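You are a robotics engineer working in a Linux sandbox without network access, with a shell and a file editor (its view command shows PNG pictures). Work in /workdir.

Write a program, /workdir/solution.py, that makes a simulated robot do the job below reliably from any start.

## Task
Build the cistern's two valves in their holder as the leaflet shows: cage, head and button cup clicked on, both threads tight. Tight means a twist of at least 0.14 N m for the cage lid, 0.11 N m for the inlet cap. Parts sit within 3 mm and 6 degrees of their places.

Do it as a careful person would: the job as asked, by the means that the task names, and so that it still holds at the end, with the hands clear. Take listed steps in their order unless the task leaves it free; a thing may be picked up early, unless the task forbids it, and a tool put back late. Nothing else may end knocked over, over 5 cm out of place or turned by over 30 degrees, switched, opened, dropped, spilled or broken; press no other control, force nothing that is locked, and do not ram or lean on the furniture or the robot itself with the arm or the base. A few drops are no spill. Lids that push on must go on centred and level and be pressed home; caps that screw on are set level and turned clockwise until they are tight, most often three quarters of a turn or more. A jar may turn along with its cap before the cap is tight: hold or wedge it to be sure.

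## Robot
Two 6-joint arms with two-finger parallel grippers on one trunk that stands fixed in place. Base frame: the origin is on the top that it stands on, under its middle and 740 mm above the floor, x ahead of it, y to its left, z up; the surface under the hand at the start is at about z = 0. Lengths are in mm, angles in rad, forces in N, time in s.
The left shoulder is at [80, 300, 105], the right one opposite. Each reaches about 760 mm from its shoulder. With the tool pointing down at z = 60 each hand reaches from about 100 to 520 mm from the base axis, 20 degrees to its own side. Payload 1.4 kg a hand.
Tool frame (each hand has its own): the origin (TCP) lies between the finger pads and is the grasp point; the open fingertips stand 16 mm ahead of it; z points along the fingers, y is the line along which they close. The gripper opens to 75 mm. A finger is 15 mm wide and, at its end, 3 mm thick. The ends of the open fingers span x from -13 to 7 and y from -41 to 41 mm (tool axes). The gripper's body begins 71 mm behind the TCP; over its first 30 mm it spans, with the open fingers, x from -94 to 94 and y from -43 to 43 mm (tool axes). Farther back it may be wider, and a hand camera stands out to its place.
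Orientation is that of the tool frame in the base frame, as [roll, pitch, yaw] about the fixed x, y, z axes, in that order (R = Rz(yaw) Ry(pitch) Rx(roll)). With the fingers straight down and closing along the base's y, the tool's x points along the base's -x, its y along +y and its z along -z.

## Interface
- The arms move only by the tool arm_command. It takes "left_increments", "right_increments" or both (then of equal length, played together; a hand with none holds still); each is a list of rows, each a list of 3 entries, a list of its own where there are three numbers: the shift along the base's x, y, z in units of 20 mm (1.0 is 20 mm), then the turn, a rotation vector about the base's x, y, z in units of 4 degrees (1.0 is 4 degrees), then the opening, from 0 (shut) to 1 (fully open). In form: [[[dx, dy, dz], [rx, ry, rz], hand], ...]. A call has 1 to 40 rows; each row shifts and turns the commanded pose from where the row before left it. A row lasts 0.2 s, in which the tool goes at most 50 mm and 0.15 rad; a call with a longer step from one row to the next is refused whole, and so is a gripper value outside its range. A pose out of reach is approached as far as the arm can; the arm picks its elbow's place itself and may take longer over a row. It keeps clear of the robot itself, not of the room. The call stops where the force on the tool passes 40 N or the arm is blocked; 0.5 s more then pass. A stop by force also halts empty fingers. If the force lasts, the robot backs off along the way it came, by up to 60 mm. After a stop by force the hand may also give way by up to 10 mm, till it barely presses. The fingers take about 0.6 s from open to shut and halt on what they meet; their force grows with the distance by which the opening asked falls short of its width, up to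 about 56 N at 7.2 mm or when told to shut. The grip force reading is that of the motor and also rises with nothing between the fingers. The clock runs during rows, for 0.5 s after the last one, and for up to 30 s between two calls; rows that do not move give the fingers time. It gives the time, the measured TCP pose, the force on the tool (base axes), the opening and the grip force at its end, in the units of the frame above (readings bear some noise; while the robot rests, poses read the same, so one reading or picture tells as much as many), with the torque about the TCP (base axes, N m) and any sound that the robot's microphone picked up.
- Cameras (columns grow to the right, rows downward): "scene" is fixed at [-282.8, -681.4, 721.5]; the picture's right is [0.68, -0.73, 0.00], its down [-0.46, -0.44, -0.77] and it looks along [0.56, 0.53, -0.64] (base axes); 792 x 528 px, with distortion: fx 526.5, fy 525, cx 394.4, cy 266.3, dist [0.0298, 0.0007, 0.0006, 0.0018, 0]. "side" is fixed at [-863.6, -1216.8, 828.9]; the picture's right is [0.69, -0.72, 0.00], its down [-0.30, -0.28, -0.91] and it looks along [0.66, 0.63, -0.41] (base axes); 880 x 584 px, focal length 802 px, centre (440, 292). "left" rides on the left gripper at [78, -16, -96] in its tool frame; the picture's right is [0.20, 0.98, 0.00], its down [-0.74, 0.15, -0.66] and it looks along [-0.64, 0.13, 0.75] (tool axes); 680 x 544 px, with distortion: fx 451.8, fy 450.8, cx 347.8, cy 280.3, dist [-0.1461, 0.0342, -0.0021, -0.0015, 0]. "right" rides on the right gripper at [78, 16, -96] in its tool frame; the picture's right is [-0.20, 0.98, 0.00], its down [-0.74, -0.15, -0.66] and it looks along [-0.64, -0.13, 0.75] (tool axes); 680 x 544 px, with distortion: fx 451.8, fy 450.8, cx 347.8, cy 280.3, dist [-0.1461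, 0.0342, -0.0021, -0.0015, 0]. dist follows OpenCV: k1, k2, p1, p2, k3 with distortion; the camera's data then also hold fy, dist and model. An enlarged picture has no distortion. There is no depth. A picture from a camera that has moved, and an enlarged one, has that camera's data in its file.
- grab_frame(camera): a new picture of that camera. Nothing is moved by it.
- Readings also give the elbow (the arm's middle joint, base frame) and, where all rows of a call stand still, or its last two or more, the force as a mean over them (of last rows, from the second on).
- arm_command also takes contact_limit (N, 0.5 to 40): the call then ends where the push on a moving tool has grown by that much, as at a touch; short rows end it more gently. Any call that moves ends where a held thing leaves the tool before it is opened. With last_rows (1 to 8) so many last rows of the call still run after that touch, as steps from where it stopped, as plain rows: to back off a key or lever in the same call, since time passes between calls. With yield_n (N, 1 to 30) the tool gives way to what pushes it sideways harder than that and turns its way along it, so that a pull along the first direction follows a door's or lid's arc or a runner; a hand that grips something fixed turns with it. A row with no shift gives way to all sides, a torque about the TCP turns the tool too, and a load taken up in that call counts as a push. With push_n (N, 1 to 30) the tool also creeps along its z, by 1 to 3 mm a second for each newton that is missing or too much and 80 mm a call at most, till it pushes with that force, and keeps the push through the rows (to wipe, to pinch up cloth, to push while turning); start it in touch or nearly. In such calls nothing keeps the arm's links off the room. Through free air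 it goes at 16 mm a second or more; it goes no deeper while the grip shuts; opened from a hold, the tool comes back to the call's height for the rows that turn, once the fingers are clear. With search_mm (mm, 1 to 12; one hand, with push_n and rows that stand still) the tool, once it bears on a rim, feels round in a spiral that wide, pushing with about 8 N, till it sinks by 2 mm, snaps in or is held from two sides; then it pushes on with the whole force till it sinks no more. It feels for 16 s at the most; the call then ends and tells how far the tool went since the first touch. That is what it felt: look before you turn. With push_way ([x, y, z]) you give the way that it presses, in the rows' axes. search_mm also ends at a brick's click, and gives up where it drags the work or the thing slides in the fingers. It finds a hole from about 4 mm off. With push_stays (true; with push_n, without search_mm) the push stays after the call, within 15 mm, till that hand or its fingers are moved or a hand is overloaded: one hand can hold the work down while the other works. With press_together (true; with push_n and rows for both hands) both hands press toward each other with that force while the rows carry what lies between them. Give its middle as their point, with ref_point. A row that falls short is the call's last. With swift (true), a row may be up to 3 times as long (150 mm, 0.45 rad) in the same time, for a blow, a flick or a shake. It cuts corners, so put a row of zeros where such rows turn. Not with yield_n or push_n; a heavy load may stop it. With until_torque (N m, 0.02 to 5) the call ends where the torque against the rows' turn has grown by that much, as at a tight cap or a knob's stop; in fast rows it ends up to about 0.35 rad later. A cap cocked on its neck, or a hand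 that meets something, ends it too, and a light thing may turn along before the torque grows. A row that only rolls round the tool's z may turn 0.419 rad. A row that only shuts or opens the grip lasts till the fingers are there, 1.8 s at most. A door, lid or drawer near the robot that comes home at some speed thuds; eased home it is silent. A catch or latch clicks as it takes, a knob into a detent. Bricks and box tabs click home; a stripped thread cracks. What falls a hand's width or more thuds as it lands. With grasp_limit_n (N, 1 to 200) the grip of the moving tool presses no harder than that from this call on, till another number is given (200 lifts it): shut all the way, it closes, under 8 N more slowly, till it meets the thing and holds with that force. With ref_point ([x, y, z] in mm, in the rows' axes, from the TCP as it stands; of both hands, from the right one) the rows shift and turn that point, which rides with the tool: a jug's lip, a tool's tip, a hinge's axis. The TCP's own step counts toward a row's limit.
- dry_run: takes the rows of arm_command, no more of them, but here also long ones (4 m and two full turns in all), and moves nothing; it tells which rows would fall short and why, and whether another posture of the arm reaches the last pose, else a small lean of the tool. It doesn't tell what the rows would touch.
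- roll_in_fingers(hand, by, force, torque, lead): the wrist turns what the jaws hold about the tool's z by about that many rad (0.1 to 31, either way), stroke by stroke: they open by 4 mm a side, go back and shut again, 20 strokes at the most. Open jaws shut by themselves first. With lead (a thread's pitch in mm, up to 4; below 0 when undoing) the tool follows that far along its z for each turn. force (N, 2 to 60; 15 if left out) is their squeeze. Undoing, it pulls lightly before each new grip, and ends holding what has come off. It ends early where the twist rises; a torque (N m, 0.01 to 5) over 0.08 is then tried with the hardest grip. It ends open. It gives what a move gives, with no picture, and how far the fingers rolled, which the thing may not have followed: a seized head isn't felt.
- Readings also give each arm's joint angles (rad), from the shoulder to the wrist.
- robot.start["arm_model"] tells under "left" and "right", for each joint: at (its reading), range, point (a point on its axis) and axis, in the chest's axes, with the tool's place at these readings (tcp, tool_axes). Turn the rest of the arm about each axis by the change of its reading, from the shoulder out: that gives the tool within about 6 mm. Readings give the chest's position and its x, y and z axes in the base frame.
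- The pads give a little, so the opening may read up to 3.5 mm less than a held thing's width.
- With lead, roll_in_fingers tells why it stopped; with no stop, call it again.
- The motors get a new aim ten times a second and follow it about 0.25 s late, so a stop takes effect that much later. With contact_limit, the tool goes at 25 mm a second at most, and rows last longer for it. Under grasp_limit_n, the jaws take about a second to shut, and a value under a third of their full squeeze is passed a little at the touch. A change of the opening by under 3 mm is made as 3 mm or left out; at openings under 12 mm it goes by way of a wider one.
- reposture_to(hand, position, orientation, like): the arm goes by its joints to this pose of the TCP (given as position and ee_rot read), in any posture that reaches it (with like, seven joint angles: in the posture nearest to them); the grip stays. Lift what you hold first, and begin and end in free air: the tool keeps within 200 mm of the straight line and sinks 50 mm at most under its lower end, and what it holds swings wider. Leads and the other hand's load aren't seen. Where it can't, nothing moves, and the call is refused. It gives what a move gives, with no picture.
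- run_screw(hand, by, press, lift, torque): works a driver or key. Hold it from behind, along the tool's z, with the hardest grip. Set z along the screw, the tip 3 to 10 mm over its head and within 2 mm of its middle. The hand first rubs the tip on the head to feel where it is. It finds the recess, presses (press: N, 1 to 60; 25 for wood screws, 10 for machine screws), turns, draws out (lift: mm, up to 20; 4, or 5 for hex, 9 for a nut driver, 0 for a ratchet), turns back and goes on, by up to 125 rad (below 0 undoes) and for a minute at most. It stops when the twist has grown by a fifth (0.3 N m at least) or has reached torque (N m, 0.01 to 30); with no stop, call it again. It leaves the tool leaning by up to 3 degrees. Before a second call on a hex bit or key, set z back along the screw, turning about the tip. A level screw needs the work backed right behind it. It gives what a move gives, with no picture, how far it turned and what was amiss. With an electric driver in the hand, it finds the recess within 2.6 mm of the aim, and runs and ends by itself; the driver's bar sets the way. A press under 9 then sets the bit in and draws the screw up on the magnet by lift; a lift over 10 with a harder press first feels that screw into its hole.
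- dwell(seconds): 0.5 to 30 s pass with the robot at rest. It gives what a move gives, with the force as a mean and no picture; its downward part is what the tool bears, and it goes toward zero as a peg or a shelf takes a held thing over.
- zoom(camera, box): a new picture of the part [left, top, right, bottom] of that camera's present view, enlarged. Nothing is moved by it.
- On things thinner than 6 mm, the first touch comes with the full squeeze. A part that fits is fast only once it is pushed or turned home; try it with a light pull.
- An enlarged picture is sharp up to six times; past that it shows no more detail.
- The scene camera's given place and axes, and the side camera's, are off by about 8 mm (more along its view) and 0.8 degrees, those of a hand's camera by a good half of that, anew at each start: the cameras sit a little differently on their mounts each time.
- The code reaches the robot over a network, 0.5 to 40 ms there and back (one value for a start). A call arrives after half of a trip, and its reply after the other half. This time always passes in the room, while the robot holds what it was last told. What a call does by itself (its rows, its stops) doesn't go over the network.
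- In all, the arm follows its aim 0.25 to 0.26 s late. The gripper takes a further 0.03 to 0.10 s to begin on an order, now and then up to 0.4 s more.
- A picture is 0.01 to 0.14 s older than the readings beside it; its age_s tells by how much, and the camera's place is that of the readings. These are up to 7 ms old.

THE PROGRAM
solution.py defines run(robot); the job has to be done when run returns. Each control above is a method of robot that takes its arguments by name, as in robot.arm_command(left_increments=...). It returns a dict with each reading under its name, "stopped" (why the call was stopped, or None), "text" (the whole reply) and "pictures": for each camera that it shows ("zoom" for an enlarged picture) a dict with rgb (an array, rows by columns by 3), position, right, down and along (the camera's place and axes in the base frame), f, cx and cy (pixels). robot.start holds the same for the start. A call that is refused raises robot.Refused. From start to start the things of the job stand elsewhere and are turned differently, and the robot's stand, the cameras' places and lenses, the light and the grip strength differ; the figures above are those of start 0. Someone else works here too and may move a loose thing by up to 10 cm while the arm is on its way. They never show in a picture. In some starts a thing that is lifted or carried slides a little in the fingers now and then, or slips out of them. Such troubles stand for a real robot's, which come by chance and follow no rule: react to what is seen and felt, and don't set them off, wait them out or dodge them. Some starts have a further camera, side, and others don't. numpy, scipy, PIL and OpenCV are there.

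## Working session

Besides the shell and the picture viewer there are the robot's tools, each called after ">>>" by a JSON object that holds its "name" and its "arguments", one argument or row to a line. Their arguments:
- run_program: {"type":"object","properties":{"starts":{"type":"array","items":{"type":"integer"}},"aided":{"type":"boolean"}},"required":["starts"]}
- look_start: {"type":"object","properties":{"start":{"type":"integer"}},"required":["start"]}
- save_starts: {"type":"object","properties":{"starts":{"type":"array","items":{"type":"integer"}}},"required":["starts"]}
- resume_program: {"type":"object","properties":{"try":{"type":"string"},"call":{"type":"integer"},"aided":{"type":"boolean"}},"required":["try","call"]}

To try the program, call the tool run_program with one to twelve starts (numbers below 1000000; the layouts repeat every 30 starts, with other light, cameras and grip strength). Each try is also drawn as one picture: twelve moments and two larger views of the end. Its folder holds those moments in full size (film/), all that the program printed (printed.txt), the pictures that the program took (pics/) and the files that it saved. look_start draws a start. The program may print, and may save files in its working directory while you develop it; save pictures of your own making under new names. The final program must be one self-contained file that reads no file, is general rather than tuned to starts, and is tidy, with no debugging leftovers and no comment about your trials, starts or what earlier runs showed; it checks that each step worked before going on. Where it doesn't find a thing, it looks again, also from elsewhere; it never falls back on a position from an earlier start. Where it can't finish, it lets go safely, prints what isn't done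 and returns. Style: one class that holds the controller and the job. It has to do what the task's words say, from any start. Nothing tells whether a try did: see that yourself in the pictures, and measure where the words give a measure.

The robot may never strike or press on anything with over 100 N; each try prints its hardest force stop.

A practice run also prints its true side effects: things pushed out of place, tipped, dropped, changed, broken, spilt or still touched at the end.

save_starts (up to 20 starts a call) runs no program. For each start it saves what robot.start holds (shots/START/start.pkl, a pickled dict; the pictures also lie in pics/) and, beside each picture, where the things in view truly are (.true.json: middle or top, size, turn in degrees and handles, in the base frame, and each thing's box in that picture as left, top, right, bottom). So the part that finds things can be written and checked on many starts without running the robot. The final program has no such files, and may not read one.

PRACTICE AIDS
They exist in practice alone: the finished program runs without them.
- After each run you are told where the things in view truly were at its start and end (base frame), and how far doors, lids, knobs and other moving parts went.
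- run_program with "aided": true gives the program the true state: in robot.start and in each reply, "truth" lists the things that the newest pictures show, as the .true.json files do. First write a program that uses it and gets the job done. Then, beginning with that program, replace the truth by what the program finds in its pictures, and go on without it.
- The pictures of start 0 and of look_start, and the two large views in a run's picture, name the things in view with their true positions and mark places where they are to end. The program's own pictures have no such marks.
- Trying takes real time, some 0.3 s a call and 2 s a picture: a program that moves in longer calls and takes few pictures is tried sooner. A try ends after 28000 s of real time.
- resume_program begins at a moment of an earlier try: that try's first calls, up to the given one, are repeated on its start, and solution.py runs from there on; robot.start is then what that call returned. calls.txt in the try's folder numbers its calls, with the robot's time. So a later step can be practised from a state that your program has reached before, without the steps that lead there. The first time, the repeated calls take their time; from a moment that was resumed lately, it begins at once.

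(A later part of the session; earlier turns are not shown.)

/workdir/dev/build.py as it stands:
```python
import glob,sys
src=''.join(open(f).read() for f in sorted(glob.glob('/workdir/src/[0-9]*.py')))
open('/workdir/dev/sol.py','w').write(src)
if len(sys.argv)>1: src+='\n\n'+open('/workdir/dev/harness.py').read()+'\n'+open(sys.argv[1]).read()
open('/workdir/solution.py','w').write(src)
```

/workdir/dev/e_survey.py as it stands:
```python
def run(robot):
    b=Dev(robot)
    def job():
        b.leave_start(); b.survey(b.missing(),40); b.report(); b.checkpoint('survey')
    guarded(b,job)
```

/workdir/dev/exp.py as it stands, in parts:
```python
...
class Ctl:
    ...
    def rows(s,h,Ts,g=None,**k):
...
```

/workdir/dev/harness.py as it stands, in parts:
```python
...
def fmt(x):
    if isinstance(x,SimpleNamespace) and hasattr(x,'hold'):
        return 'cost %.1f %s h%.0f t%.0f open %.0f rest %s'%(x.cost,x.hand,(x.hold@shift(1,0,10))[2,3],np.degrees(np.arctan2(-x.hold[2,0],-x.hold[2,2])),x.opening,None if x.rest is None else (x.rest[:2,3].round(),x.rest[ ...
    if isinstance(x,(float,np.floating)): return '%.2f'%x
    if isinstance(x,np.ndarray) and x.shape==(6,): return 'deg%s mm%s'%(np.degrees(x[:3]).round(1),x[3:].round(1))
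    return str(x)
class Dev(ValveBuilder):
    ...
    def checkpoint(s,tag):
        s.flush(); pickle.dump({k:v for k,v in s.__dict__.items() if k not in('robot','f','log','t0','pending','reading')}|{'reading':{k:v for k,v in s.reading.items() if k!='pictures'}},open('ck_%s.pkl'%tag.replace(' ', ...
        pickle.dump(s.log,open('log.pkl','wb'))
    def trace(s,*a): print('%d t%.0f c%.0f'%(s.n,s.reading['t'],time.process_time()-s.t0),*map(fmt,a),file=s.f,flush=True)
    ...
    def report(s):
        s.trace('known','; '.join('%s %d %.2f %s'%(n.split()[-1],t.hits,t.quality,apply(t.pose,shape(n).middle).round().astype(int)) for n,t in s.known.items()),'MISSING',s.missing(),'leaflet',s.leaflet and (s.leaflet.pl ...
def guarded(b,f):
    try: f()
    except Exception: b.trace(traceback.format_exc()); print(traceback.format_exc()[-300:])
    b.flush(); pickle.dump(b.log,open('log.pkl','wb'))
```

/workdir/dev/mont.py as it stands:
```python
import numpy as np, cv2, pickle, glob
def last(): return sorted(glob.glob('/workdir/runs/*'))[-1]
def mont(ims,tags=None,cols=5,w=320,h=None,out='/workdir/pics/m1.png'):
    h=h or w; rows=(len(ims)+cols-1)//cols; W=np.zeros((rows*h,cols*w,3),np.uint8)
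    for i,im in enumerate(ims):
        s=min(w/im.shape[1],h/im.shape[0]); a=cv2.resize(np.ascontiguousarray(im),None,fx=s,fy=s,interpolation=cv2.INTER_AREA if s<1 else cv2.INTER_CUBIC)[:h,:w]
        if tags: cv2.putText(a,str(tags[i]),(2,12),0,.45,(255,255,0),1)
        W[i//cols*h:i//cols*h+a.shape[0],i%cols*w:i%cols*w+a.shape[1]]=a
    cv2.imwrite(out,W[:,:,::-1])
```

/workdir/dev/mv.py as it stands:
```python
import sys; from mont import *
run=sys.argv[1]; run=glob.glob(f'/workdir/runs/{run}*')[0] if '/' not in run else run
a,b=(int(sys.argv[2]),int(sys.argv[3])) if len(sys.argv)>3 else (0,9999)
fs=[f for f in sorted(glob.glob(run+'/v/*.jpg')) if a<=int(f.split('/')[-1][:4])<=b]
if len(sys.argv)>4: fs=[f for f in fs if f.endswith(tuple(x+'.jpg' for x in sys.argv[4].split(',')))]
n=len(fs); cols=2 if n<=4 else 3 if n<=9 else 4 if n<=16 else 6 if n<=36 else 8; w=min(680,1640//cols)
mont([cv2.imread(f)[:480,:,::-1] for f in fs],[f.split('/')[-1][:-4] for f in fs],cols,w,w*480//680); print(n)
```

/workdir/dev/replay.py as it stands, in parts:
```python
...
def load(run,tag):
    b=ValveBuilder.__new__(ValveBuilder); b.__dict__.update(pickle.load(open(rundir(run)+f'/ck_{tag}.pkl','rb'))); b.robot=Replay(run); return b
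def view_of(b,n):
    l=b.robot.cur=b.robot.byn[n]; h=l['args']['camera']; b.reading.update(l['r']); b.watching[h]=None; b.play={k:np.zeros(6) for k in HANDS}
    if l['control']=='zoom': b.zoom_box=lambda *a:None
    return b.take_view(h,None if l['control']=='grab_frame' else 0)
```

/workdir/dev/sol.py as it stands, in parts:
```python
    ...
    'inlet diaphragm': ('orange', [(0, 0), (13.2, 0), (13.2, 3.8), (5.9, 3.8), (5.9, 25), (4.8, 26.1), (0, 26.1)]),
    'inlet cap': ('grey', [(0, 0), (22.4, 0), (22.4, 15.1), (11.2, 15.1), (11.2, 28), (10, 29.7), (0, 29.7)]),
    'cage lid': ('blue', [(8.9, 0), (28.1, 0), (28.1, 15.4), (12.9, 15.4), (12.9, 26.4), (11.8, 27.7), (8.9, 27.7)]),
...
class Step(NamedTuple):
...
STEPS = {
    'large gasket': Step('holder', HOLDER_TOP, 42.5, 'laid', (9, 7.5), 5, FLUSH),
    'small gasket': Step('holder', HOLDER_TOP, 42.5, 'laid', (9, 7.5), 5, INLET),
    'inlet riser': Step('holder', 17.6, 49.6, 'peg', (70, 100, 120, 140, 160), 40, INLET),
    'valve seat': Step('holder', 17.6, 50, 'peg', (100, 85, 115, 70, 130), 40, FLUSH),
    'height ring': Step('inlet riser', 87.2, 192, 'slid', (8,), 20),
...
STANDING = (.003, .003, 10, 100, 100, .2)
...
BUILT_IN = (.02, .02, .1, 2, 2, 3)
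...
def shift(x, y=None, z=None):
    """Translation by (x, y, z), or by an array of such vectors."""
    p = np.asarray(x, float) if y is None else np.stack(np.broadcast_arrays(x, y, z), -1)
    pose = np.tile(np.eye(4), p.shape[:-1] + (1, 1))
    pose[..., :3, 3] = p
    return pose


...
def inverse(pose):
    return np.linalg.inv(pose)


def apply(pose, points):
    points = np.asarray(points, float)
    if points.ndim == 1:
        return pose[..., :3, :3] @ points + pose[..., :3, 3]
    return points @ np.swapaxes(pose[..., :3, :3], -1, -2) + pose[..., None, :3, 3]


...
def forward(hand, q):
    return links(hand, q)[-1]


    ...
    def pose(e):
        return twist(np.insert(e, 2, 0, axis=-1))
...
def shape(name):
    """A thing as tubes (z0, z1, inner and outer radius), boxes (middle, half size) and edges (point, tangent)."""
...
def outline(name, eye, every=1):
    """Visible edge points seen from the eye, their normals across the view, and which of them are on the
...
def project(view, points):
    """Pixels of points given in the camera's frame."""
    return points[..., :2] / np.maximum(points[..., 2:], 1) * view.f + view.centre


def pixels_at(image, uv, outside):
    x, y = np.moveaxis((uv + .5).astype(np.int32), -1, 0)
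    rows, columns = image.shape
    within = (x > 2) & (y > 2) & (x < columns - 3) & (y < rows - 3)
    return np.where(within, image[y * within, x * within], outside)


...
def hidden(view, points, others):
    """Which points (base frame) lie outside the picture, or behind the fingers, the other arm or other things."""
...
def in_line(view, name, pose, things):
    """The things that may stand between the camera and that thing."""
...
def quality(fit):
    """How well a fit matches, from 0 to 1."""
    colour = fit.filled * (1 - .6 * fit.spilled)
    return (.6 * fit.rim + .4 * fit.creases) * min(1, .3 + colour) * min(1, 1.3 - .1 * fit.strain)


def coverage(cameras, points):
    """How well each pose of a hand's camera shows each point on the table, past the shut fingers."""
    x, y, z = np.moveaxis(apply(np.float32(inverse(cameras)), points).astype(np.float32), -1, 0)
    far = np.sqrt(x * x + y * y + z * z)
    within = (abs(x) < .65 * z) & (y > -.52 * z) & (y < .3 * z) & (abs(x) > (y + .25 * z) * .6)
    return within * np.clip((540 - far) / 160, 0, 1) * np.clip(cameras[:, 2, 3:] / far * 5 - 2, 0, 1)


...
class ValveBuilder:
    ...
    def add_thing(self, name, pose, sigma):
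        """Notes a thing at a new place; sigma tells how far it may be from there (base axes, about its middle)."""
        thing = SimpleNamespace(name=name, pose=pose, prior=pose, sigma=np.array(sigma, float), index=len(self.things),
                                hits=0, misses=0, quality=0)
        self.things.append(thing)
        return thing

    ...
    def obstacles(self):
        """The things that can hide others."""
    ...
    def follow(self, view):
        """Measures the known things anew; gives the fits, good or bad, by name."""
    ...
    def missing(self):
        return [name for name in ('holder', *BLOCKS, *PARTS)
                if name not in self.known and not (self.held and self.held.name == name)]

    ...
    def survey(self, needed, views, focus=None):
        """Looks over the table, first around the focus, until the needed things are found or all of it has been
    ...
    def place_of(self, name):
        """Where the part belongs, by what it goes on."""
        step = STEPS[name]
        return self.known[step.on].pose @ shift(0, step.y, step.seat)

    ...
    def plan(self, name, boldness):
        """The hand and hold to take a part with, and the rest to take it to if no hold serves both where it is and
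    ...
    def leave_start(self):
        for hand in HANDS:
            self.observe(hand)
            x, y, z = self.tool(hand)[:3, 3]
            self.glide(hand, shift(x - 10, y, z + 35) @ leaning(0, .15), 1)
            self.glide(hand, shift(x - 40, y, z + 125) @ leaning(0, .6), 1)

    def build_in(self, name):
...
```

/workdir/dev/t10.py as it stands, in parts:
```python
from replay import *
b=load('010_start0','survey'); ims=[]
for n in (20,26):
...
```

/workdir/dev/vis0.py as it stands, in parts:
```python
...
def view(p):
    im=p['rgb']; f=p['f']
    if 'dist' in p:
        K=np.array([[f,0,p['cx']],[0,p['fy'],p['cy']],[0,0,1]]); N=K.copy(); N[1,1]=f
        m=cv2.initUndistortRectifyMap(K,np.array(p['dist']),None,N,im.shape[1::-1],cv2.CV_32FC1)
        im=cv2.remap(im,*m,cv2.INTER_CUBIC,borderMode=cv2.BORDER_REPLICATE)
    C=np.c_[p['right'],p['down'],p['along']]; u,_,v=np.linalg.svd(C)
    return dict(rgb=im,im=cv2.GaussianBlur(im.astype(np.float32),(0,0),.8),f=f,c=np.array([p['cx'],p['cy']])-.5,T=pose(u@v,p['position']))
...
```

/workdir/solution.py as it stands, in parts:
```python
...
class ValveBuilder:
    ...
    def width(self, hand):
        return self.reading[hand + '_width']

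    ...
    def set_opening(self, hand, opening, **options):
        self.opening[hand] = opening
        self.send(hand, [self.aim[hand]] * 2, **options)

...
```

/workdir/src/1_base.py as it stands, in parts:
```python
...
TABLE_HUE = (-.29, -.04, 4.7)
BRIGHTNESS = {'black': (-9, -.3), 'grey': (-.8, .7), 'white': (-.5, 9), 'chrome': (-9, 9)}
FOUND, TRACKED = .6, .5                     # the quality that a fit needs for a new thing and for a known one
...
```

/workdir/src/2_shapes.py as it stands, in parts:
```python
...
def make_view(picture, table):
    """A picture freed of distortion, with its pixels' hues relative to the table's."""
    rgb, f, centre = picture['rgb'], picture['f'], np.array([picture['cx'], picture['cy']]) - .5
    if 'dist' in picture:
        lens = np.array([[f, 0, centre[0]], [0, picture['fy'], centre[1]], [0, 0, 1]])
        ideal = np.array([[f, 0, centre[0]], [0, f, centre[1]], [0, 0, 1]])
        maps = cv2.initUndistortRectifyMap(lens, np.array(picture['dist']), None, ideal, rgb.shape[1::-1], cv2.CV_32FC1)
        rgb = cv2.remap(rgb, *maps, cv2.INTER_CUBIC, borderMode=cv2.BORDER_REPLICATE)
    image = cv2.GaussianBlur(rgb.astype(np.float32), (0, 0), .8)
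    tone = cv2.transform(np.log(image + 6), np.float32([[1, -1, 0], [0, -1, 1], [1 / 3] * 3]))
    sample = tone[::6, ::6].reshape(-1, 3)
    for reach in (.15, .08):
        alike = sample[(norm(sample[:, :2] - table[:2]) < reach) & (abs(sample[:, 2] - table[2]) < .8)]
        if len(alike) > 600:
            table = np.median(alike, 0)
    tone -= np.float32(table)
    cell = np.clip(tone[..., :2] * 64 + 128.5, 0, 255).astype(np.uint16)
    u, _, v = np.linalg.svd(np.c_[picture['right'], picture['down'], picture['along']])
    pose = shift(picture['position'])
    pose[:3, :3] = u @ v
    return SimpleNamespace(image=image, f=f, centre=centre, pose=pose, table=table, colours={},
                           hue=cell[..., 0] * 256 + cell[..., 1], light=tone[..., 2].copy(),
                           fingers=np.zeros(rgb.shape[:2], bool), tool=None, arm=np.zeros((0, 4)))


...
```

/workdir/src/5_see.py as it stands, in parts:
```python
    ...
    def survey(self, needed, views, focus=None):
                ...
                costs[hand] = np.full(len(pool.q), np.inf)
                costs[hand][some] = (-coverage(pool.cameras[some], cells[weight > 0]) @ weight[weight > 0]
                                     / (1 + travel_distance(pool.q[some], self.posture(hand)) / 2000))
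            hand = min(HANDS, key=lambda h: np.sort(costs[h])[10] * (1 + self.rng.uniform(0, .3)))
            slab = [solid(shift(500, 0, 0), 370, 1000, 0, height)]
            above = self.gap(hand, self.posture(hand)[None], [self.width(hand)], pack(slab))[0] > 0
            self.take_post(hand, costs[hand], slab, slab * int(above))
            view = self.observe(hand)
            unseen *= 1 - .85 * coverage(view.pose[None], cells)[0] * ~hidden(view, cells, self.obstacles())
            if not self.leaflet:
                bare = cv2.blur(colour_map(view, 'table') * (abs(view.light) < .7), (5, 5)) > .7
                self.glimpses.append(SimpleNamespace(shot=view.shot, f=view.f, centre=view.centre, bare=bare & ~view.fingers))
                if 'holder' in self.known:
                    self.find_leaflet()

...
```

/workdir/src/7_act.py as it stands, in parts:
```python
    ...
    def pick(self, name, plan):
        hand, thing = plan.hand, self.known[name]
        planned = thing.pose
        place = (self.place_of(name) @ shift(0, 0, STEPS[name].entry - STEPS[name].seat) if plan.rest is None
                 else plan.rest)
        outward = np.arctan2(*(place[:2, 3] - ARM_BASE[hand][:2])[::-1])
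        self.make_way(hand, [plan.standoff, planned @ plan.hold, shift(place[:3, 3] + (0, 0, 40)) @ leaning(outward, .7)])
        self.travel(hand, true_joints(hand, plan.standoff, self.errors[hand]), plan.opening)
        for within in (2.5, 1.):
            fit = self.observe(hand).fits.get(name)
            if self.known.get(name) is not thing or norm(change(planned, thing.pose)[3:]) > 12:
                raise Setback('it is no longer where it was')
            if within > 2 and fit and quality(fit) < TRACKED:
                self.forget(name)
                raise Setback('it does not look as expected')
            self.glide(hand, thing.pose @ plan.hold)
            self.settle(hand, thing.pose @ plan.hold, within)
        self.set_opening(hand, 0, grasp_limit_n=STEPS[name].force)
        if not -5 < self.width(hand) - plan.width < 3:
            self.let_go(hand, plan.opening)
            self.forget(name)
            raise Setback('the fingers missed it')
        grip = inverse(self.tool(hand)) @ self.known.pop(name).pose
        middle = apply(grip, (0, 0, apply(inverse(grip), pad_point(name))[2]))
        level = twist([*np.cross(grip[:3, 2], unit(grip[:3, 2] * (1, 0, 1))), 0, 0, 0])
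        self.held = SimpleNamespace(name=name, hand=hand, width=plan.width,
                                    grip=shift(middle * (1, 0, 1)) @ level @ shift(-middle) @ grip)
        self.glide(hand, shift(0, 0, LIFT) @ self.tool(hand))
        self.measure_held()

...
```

View /workdir/pics/m1.png

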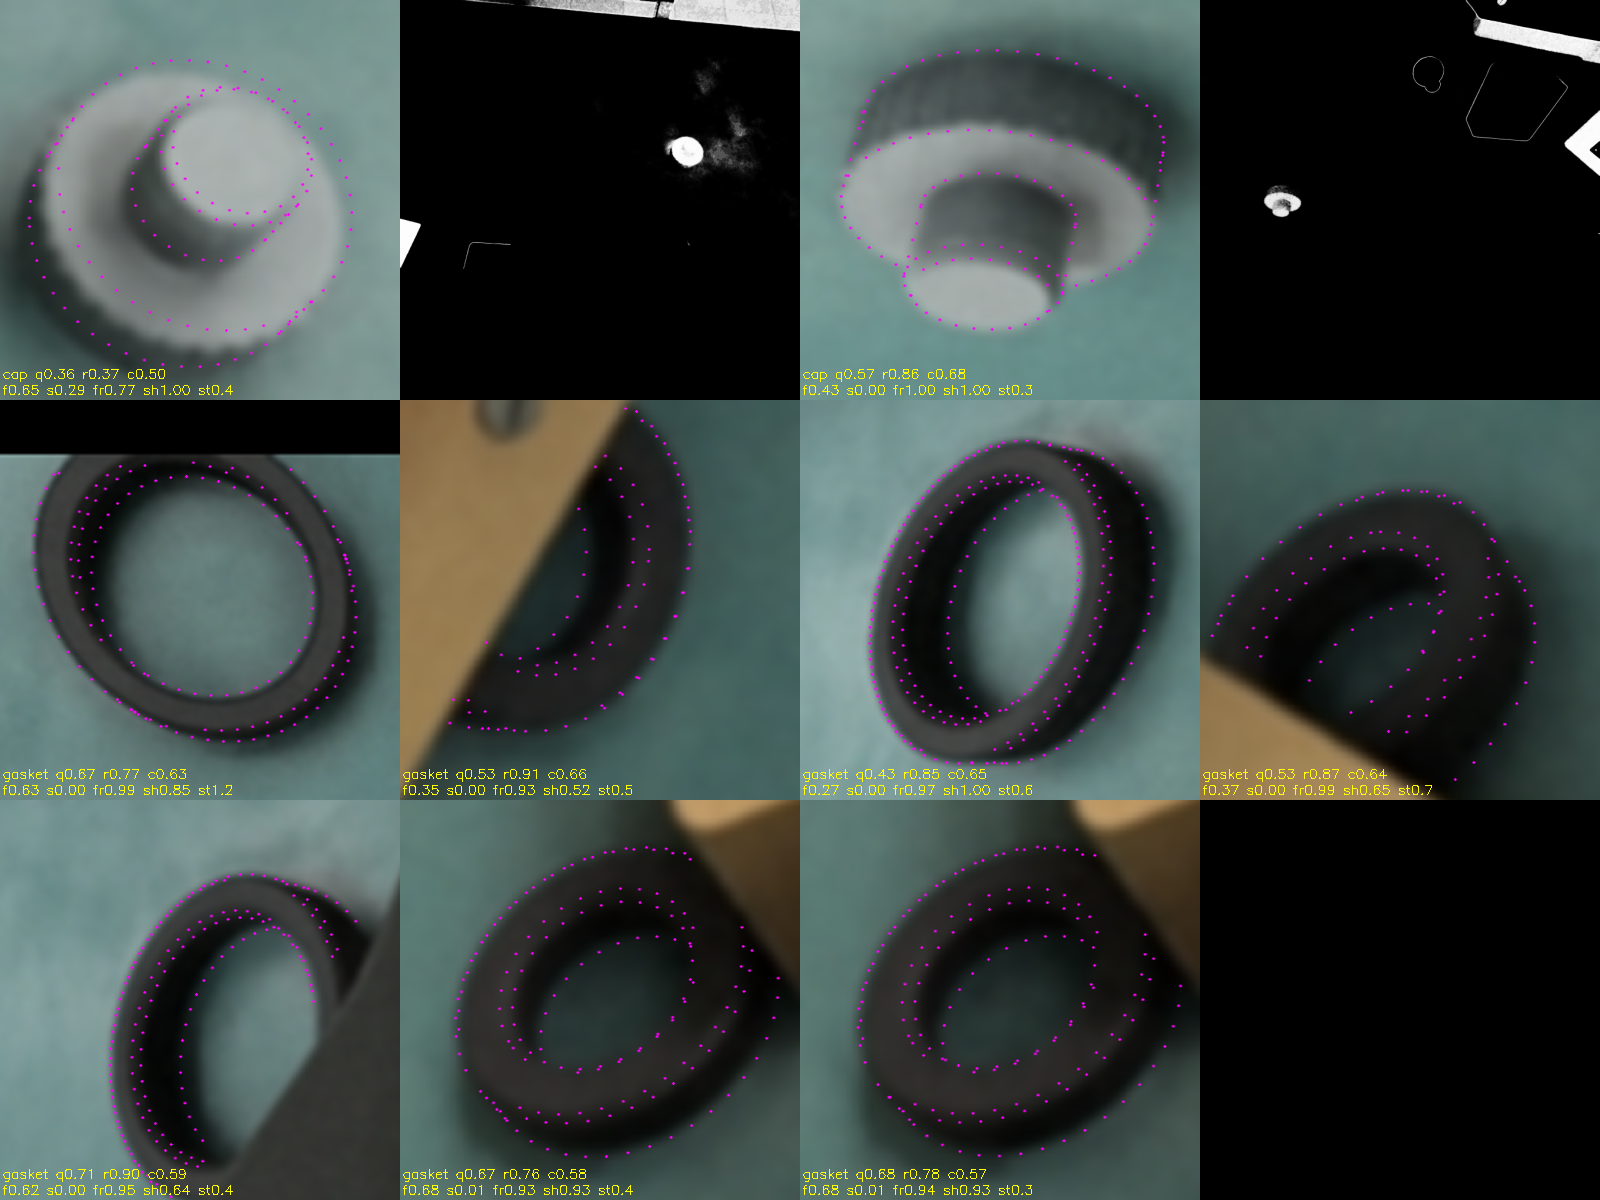

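```bash
cd /workdir/dev; export OMP_NUM_THREADS=1; cat > t11.py <<'E'
from replay import *
b=load('010_start0','survey')
b.known['inlet cap']=b.add_thing('inlet cap',shift(160,-573,0),STANDING)
D={k:[] for k in('black','grey','white','out')}
for l in b.robot.shots:
    v=view_of(b,l['n']); fits=b.follow(v)
    hue=np.stack([v.hue//256,v.hue%256],-1)/64.-2
    for n,f in fits.items():
        c=shape(n).colour
        if c in D and f.rim>.7:
            eye=v.pose[:3,3]; pts,nor,rim=outline(n,apply(inverse(f.pose),eye))
            seen=~hidden(v,apply(f.pose,pts),in_line(v,n,f.pose,b.obstacles()))&rim
            for k,d in((c,-1.8),('out',2.)):
                uv=project(v,apply(inverse(v.pose)@f.pose,pts[seen]+d*nor[seen]))
                D[k].append(np.c_[pixels_at(hue[...,0],uv,0),pixels_at(hue[...,1],uv,0),pixels_at(v.light,uv,0)])
ims=[]
for k in D:
    a=np.vstack(D[k]); im=np.zeros((400,400),np.float32)
    x=np.clip((a[:,0]+.4)*400,0,399).astype(int); y=np.clip((1.2-a[:,2])*100,0,399).astype(int); np.add.at(im,(y,x),1)
    im=np.uint8(np.clip(np.log1p(cv2.GaussianBlur(im,(0,0),2)*30)*60,0,255))[...,None].repeat(3,2)
    for h in(0,.14,.28): im[:,int((h+.4)*400)]=(255,0,0)
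    for li in(1,0,-1,-2): im[int((1.2-li)*100)]=(0,255,0)
    ims.append(im)
mont(ims,list(D),4,300)
E
python t11.py
```

```text
(no output)
```

View /workdir/pics/m1.png

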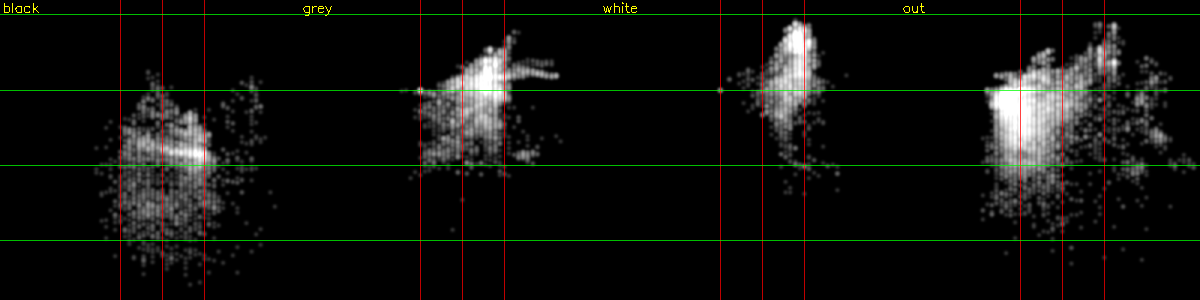

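```bash
cd /workdir; export OMP_NUM_THREADS=1; python - <<'E'
import re
p='src/2_shapes.py'; s=open(p).read()
s=s.replace("""    tone -= np.float32(table)
""","""    tone -= np.float32(table)
    tone[..., 0] += .11 * np.minimum(tone[..., 2], 0) ** 2 - .03 * np.minimum(tone[..., 2], 0)   # shade takes the table's tint
""")
open(p,'w').write(s)
p='src/1_base.py'; s=open(p).read()
s=s.replace("'grey': (-.8, .7)","'grey': (-1.05, .7)").replace("'white': (-.5, 9)","'white': (-.6, 9)")
open(p,'w').write(s)
E
cd dev; python build.py e_survey.py; cat > t12.py <<'E'
from replay import *
b=load('010_start0','survey')
b.known['inlet cap']=b.add_thing('inlet cap',shift(160,-573,0),STANDING)
Q={}
for l in b.robot.shots:
    v=view_of(b,l['n']); fits=b.follow(v)
    for n,f in fits.items():
        if f.share>.6: Q.setdefault(n,[]).append((quality(f),f.filled,f.spilled))
for n,q in Q.items(): q=np.array(q); print(n,len(q),np.percentile(q[:,0],[0,25,50,100]),np.percentile(q[:,1],[0,50]),np.percentile(q[:,2],[50,100]))
E
python t12.py
```

```text
flush float 4 [0.81 0.83 0.86 0.89] [0.83 0.99] [0.01 0.02]
inlet block 16 [0.87 0.95 0.95 0.97] [0.89 0.95] [0.01 0.1 ]
inlet head 21 [0.76 0.79 0.8  0.84] [0.74 0.99] [0.01 0.13]
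flush block 13 [0.86 0.91 0.94 0.97] [0.99 1.  ] [0.02 0.22]
lift tube 7 [0.76 0.79 0.8  0.82] [0.76 0.84] [0.   0.04]
flush seal 14 [0.76 0.83 0.85 0.94] [1. 1.] [0.14 0.28]
half flush stud 10 [0.7  0.72 0.72 0.78] [0.99 0.99] [0.1  0.21]
small gasket 9 [0.66 0.7  0.77 0.8 ] [0.73 0.81] [0.08 0.28]
inlet riser 15 [0.52 0.69 0.73 0.85] [0.52 0.79] [0.1  0.37]
inlet diaphragm 13 [0.72 0.76 0.78 0.82] [0.98 1.  ] [0. 0.]
holder 24 [0.85 0.9  0.91 0.94] [0.9  0.99] [0.13 0.4 ]
inlet float 11 [0.83 0.84 0.86 0.9 ] [0.87 1.  ] [0.07 0.11]
height ring 11 [0.63 0.7  0.7  0.82] [1. 1.] [0.15 0.25]
large gasket 4 [0.66 0.71 0.75 0.78] [0.57 0.82] [0.06 0.12]
full flush ring 8 [0.64 0.72 0.75 0.76] [0.71 0.84] [0.14 0.17]
inlet cap 2 [0.67 0.7  0.73 0.8 ] [0.55 0.74] [0.17 0.35]
cage lid 4 [0.75 0.79 0.81 0.87] [0.93 0.97] [0.15 0.23]
valve seat 8 [0.73 0.77 0.77 0.8 ] [0.84 0.98] [0.   0.02]
button cup 1 [0.67 0.67 0.67 0.67] [0.79 0.79] [0.01 0.01]
valve cage 2 [0.69 0.73 0.76 0.83] [0.9  0.94] [0.26 0.4 ]
```

```bash
cd /workdir; export OMP_NUM_THREADS=1; python - <<'E'
p='src/5_see.py'; s=open(p).read()
s=s.replace("unseen *= 1 - .85 * coverage(view.pose[None], cells)[0] * ~hidden(view, cells, self.obstacles())",
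"unseen *= 1 - coverage(view.pose[None], cells)[0] * np.where(hidden(view, cells, self.obstacles()), .4, .85)")
open(p,'w').write(s)
E
cd dev; python build.py e_survey.py; cat > t13.py <<'E'
from replay import *
exec(open('harness.py').read().split('class Dev')[0])
b=load('010_start0','survey')
b.known['inlet cap']=b.add_thing('inlet cap',shift(160,-573,0),STANDING)
for name in STEPS:
    t=time.time()
    for k in range(3):
        try: p=b.plan(name,.01)
        except Setback as e: print(name,e); break
        print(name,fmt(p),'%.1fs'%(time.time()-t))
        if p.rest is None: break
        b.known[name]=b.add_thing(name,p.rest,STANDING)
    b.known[name]=b.add_thing(name,b.place_of(name),BUILT_IN); b.built.append(name)
E
python t13.py
```

```text
large gasket cost 0.6 left h9 t35 open 75 rest None 0.2s
small gasket cost 0.6 right h9 t25 open 62 rest None 0.2s
inlet riser cost 6.4 right h73 t-90 open 51 rest (array([ 218., -208.]), array([-0.7,  0.7, -0.1])) 0.8s
inlet riser cost 4.3 right h66 t75 open 40 rest None 0.9s
valve seat cost 0.9 right h109 t45 open 34 rest None 0.3s
height ring cost 2.1 right h8 t45 open 58 rest None 0.1s
flush seal cost 1.6 right h11 t45 open 43 rest None 0.1s
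lift tube cost 0.3 right h39 t45 open 46 rest None 0.2s
inlet float cost 0.6 right h22 t45 open 75 rest None 0.1s
flush float cost 0.3 left h14 t45 open 67 rest None 0.1s
inlet head cost 3.0 right h21 t25 open 66 rest None 0.1s
valve cage cost 0.3 left h69 t55 open 75 rest None 0.1s
inlet diaphragm cost 1.0 right h21 t45 open 36 rest None 0.1s
inlet cap cost 2.0 right h8 t45 open 69 rest None 0.1s
cage lid cost 1.3 right h8 t45 open 75 rest None 0.1s
button cup cost 0.3 right h19 t45 open 73 rest None 0.1s
full flush ring cost 0.5 right h19 t45 open 66 rest None 0.1s
half flush stud cost 0.9 right h28 t45 open 41 rest None 0.1s
```

```bash
cd /workdir/dev; cat > e_job.py <<'E'
def run(robot):
    b=Dev(robot)
    def job():
        b.leave_start(); b.survey(b.missing(),26); b.report(); b.checkpoint('survey')
        for name in list(STEPS)[:12]:
            b.build_in(name); b.checkpoint(name)
    guarded(b,job)
E
python build.py e_job.py
```

```text
(no output)
```

>>> {"name": "run_program", "arguments": {
  "starts": [0]
}}

```text
start 0: the program ran to its end; ended at 235 s after 124 calls; force stops 0; side effects: none; picture: runs/011_start0/film.png
truly, at the start (base frame, mm): large gasket middle [198.0, -135.0, 6.0], turned -62.0 degrees; valve seat middle [247.0, 14.0, 77.0], turned 14.0 degrees; flush seal middle [334.0, 36.0, 8.0], turned -93.0 degrees; lift tube middle [415.0, 126.0, 43.0], turned 67.0 degrees; flush float middle [440.0, 231.0, 18.0], turned -125.0 degrees; full flush ring middle [247.0, 126.0, 11.0], turned -36.0 degrees; half flush stud middle [319.0, 87.0, 16.0], turned 14.0 degrees; inlet riser middle [446.0, -315.0, 16.0], turned 94.0 degrees; inlet float middle [281.0, -268.0, 24.0], turned -86.0 degrees; inlet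 diaphragm middle [326.0, -367.0, 14.0], turned 156.0 degrees; valve cage middle [550.0, 87.0, 60.0], turned -113.0 degrees; cage lid middle [147.0, 3.0, 14.0], turned -155.0 degrees; button cup middle [182.0, 286.0, 14.0], turned 56.0 degrees; inlet head middle [468.0, -180.0, 19.0], turned 122.0 degrees; inlet cap middle [181.0, -568.0, 15.0], turned 107.0 degrees; riser holder middle [420.0, -385.0, 13.0], turned -90.0 degrees
truly, at the end (base frame, mm): large gasket middle [182.0, -158.0, 6.0], turned -66.0 degrees; valve seat middle [311.0, 11.0, 77.0], turned 41.0 degrees; flush seal middle [334.0, 37.0, 8.0], turned -93.0 degrees; lift tube middle [415.0, 126.0, 43.0], turned 67.0 degrees; flush float middle [440.0, 231.0, 18.0], turned -125.0 degrees; full flush ring middle [247.0, 126.0, 11.0], turned -36.0 degrees; half flush stud middle [319.0, 87.0, 16.0], turned 14.0 degrees; small gasket middle [467.0, -45.0, 5.0], turned 133.0 degrees; inlet riser middle [446.0, -315.0, 16.0], turned 94.0 degrees; height ring middle [278.0, -131.0, 7.0], turned 122.0 degrees; inlet float middle [281.0, -268.0, 24.0], turned -86.0 degrees; inlet diaphragm middle [326.0, -367.0, 14.0], turned 156.0 degrees; valve cage middle [550.0, 87.0, 60.0], turned -113.0 degrees; cage lid middle [71.0, -63.0, 14.0], turned -116.0 degrees; button cup middle [182.0, 286.0, 14.0], turned 56.0 degrees; inlet head middle [468.0, -180.0, 19.0], turned 122.0 degrees
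 (most recent call last):
  File "solution.py", line 1718, in guarded
    try: f()
         ~^^
  File "solution.py", line 1727, in job
    b.build_in(name); b.checkpoint(name)
    ~~~~~~~~~~^^^^^^
  File "solution.py", line 1669, in build_in
    raise Setback(name)
<run_path>.Setback: large gasket
```

```bash
cd /workdir; cut -c1-420 runs/011_start0/out.txt | head -40
```

```text
20 t34 c6 known float 3 0.96 [441 221  18]; block 3 0.95 [ 405 -397   13]; riser 2 0.74 [ 433 -327   16]; head 3 0.72 [ 459 -192   19]; block 3 0.99 [416  35  13]; cage 4 0.80 [548  74  60]; seal 2 0.91 [330  28   8]; tube 1 0.75 [415 116  43]; stud 3 0.81 [316  79  15]; diaphragm 1 0.78 [ 312 -376   13]; holder 2 0.94 [ 381 -183   20]; float 1 0.85 [ 269 -275   24]; gasket 2 0.82 [461 -57   5]; gasket 1 0.72 [ 189 -
20 t34 c6 CHECKPOINT survey
20 t34 c6 plan large gasket cost 0.6 left h9 t35 open 75 rest None
34 t66 c7 forget large gasket
34 t66 c7 SETBACK large gasket the fingers missed it
36 t72 c8 plan large gasket cost 0.6 left h9 t45 open 75 rest None
40 t80 c8 forget large gasket
40 t80 c8 SETBACK large gasket it is no longer where it was
52 t109 c10 plan large gasket cost 0.7 left h9 t45 open 75 rest None
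64 t139 c11 forget large gasket
64 t139 c11 SETBACK large gasket the fingers missed it
68 t144 c11 plan large gasket cost 0.8 right h9 t25 open 75 rest None
71 t150 c12 forget valve seat
73 t156 c12 SETBACK large gasket a straight move is out of reach
73 t156 c12 plan large gasket cost 0.6 left h9 t35 open 75 rest None
78 t167 c13 SETBACK large gasket a straight move is out of reach
78 t167 c13 plan large gasket cost 0.8 right h9 t25 open 75 rest None
85 t182 c14 SETBACK large gasket a straight move is out of reach
85 t182 c14 plan large gasket cost 0.7 left h9 t45 open 75 rest None
97 t203 c15 forget large gasket
97 t203 c15 SETBACK large gasket the fingers missed it
99 t205 c15 plan large gasket cost 0.6 left h9 t45 open 75 rest None
124 t235 c16 forget large gasket
124 t235 c16 SETBACK large gasket the fingers missed it
124 t235 c16 Traceback (most recent call last):
  File "solution.py", line 1718, in guarded
    try: f()
         ~^^
  File "solution.py", line 1727, in job
    b.build_in(name); b.checkpoint(name)
    ~~~~~~~~~~^^^^^^
  File "solution.py", line 1669, in build_in
    raise Setback(name)
<run_path>.Setback: large gasket
```

```bash
cd /workdir/dev; cat > lg.py <<'E'
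import sys,pickle,glob
from sol import *
np.set_printoptions(precision=1,suppress=True,linewidth=200)
run=glob.glob(f'/workdir/runs/{sys.argv[1]}*')[0]; a,b=int(sys.argv[2]),int(sys.argv[3])
for l in pickle.load(open(run+'/log.pkl','rb')):
    if a<=l['n']<=b:
        r=l['r']; k=l['args']
        if l['control']!='arm_command': print(l['n'],l['control'],k.get('camera')); continue
        h='left' if 'left_increments' in k else 'right'; rows=k[h+'_increments']
        aim=forward(h,l['aim'][h]); p=np.array(r[h+'_position'])
        print(l['n'],'/'.join(l['where'][-4:-1]),h[0],len(rows),'pos',p,'aim-pos',aim[:3,3]-p,'F',np.array(r[h+'_ft_force']),'w %.1f/%.0f g%.0f'%(r[h+'_width'],rows[-1][2]*75,r[h+'_grip_force']),r['stopped'] or '')
E
python lg.py 011 21 40; python mv.py 011 21 40
```

```text
21 stand_by/take_post/travel r 32 pos [ 292.  -234.   331.5] aim-pos [0.2 0.1 0.1] F [-0.7 -0.4  0.2] w 4.5/4 g0 
22 pick/make_way/stand_by r 2 pos [ 292.  -234.   331.5] aim-pos [0.2 0.1 0.1] F [ 0.4 -0.5  1.2] w 4.5/4 g0 
23 grab_frame right
24 build_in/pick/travel l 29 pos [ 189.2 -115.7   71.6] aim-pos [-0.1 -0.2 -0.7] F [ 0.6 -0.4 -0.5] w 74.8/75 g0 
25 grab_frame left
26 build_in/pick/glide l 19 pos [ 202.3 -131.7   22.7] aim-pos [ 1.   0.2 -1.5] F [ 0.2 -2.3  0.2] w 74.8/75 g0 
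27 grab_frame left
28 build_in/pick/glide l 12 pos [ 201.9 -128.2   20. ] aim-pos [-1.4 -2.   1.2] F [-0.3  0.  -1.4] w 74.8/75 g0 
29 build_in/pick/settle l 1 pos [ 199.4 -129.    19.6] aim-pos [-0.  -2.8  2.5] F [-0.9  3.6 -1. ] w 74.8/75 g0 
30 build_in/pick/settle l 1 pos [ 200.2 -131.2   22.9] aim-pos [ 0.1 -1.6  0.5] F [ 0.   0.  -0.7] w 74.8/75 g0 
31 build_in/pick/settle l 1 pos [ 200.4 -130.7   22.6] aim-pos [ 0.1 -1.3 -0.6] F [ 0.4  0.5 -0.4] w 74.8/75 g0 
32 build_in/pick/set_opening l 2 pos [ 200.7 -131.2   23.1] aim-pos [-0.2 -0.8 -1.1] F [0.8 0.  0.8] w 37.0/0 g7 
33 pick/let_go/set_opening l 2 pos [ 200.4 -131.3   23.1] aim-pos [ 0.1 -0.7 -1.1] F [0.  0.5 0.4] w 75.0/75 g0 
34 pick/let_go/glide l 5 pos [ 190.2 -104.7   68.3] aim-pos [-0.5  2.   0.3] F [-0.4 -0.8 -0.3] w 75.0/75 g0 
35 survey/take_post/travel l 28 pos [260.8  67.2 152.1] aim-pos [-0.3 -0.1  1.2] F [ 1.8  0.5 -1.5] w 4.0/4 g0 
36 grab_frame left
37 build_in/pick/travel l 26 pos [ 160.8 -118.4   62.8] aim-pos [-0.1 -1.8 -0.9] F [ 0.6  2.3 -0.5] w 75.0/75 g0 
38 grab_frame left
39 build_in/pick/glide l 5 pos [ 195.5 -132.2   24. ] aim-pos [ 0.6 -2.  -0.2] F [-0.1  3.4  0.3] w 75.0/75 g0 
40 grab_frame left
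6
```

View /workdir/pics/m1.png

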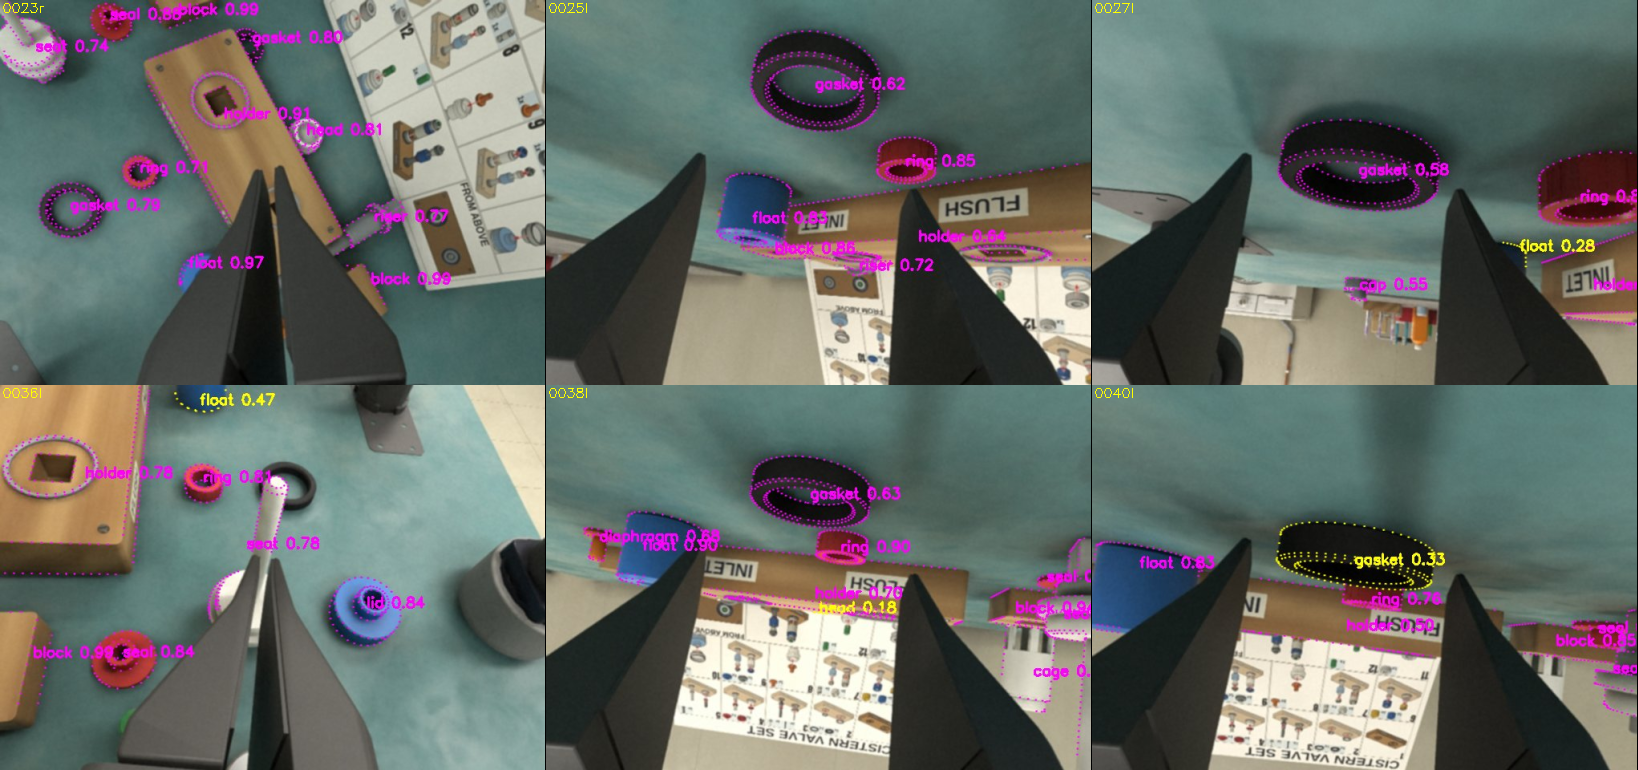

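```bash
cd /workdir; python - <<'E'
p='src/7_act.py'; s=open(p).read()
s=s.replace("""        self.set_opening(hand, 0, grasp_limit_n=STEPS[name].force)
""","""        self.set_opening(hand, plan.width - 4 if 'gasket' in name else 0, grasp_limit_n=STEPS[name].force)
        self.trace('gripped', self.width(hand), self.reading[hand + '_grip_force'])
""").replace("if not -5 < self.width(hand) - plan.width < 3:","if not -6 < self.width(hand) - plan.width < 3:")
open(p,'w').write(s)
E
cd dev; cat > e_res.py <<'E'
def run(robot):
    b=Dev(robot,STATE)
    def job():
        for name in list(STEPS)[:12]:
            if name not in b.built: b.build_in(name); b.checkpoint(name)
    guarded(b,job)
E
cat > res.sh <<'E'
#!/bin/bash
# res.sh RUN TAG [tail]: build for resuming at that checkpoint
cd /workdir/dev; d=$(ls -d /workdir/runs/$1* | head -1); python build.py ${3:-e_res.py}; echo "STATE='$d/ck_$2.pkl'" >> /workdir/solution.py; grep "CHECKPOINT ${2//_/ }" $d/out.txt; basename $d
E
chmod +x res.sh; sed -i 's/except Exception: b.trace(traceback.format_exc()); print(traceback.format_exc()\[-300:\])/except Exception as e: b.trace(traceback.format_exc()[-700:]); print(repr(e)[:100])/' harness.py; ./res.sh 011 survey
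```

```text
20 t34 c6 CHECKPOINT survey
011_start0
```

>>> {"name": "resume_program", "arguments": {
  "try": "011_start0",
  "call": 20
}}

```text
start 0: the program ran to its end; ended at 692 s after 619 calls; force stops 0; side effects: none; picture: runs/012_start0/film.png
truly, at the start (base frame, mm): large gasket middle [198.0, -135.0, 6.0], turned -62.0 degrees; valve seat middle [247.0, 14.0, 77.0], turned 14.0 degrees; flush seal middle [334.0, 36.0, 8.0], turned -93.0 degrees; lift tube middle [415.0, 126.0, 43.0], turned 67.0 degrees; flush float middle [440.0, 231.0, 18.0], turned -125.0 degrees; full flush ring middle [247.0, 126.0, 11.0], turned -36.0 degrees; half flush stud middle [319.0, 87.0, 16.0], turned 14.0 degrees; inlet riser middle [446.0, -315.0, 16.0], turned 94.0 degrees; inlet float middle [281.0, -268.0, 24.0], turned -86.0 degrees; inlet diaphragm middle [326.0, -367.0, 14.0], turned 156.0 degrees; valve cage middle [550.0, 87.0, 60.0], turned -113.0 degrees; cage lid middle [147.0, 3.0, 14.0], turned -155.0 degrees; button cup middle [182.0, 286.0, 14.0], turned 56.0 degrees; inlet head middle [468.0, -180.0, 19.0], turned 122.0 degrees; inlet cap middle [181.0, -568.0, 15.0], turned 107.0 degrees; riser holder middle [420.0, -385.0, 13.0], turned -90.0 degrees
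truly, at the end (base frame, mm): large gasket middle [410.0, -322.0, 26.0], turned 26.0 degrees; valve seat middle [405.0, -122.0, 85.0], turned -5.0 degrees; flush seal middle [221.0, -441.0, 22.0], turned -91.0 degrees; lift tube middle [415.0, 126.0, 43.0], turned 67.0 degrees; flush float middle [440.0, 231.0, 18.0], turned -125.0 degrees; full flush ring middle [247.0, 126.0, 11.0], turned -36.0 degrees; half flush stud middle [319.0, 87.0, 16.0], turned 14.0 degrees; small gasket middle [389.0, -240.0, 45.0], turned 118.0 degrees; inlet riser middle [390.0, -241.0, 114.0], turned 88.0 degrees; height ring middle [390.0, -241.0, 112.0], turned 124.0 degrees; inlet float middle [281.0, -268.0, 24.0], turned -86.0 degrees; inlet diaphragm middle [326.0, -367.0, 14.0], turned 156.0 degrees; valve cage middle [550.0, 87.0, 60.0], turned -113.0 degrees; cage lid middle [147.0, 3.0, 14.0], turned -155.0 degrees; button cup middle [182.0, 286.0, 14.0], turned 56.0 degrees; inlet head middle [468.0, -180.0, 19.0], turned 122.0 degrees
Setback('stopped in row 1 (right hand): the held thing left the tool; the commanded pose is now the
```

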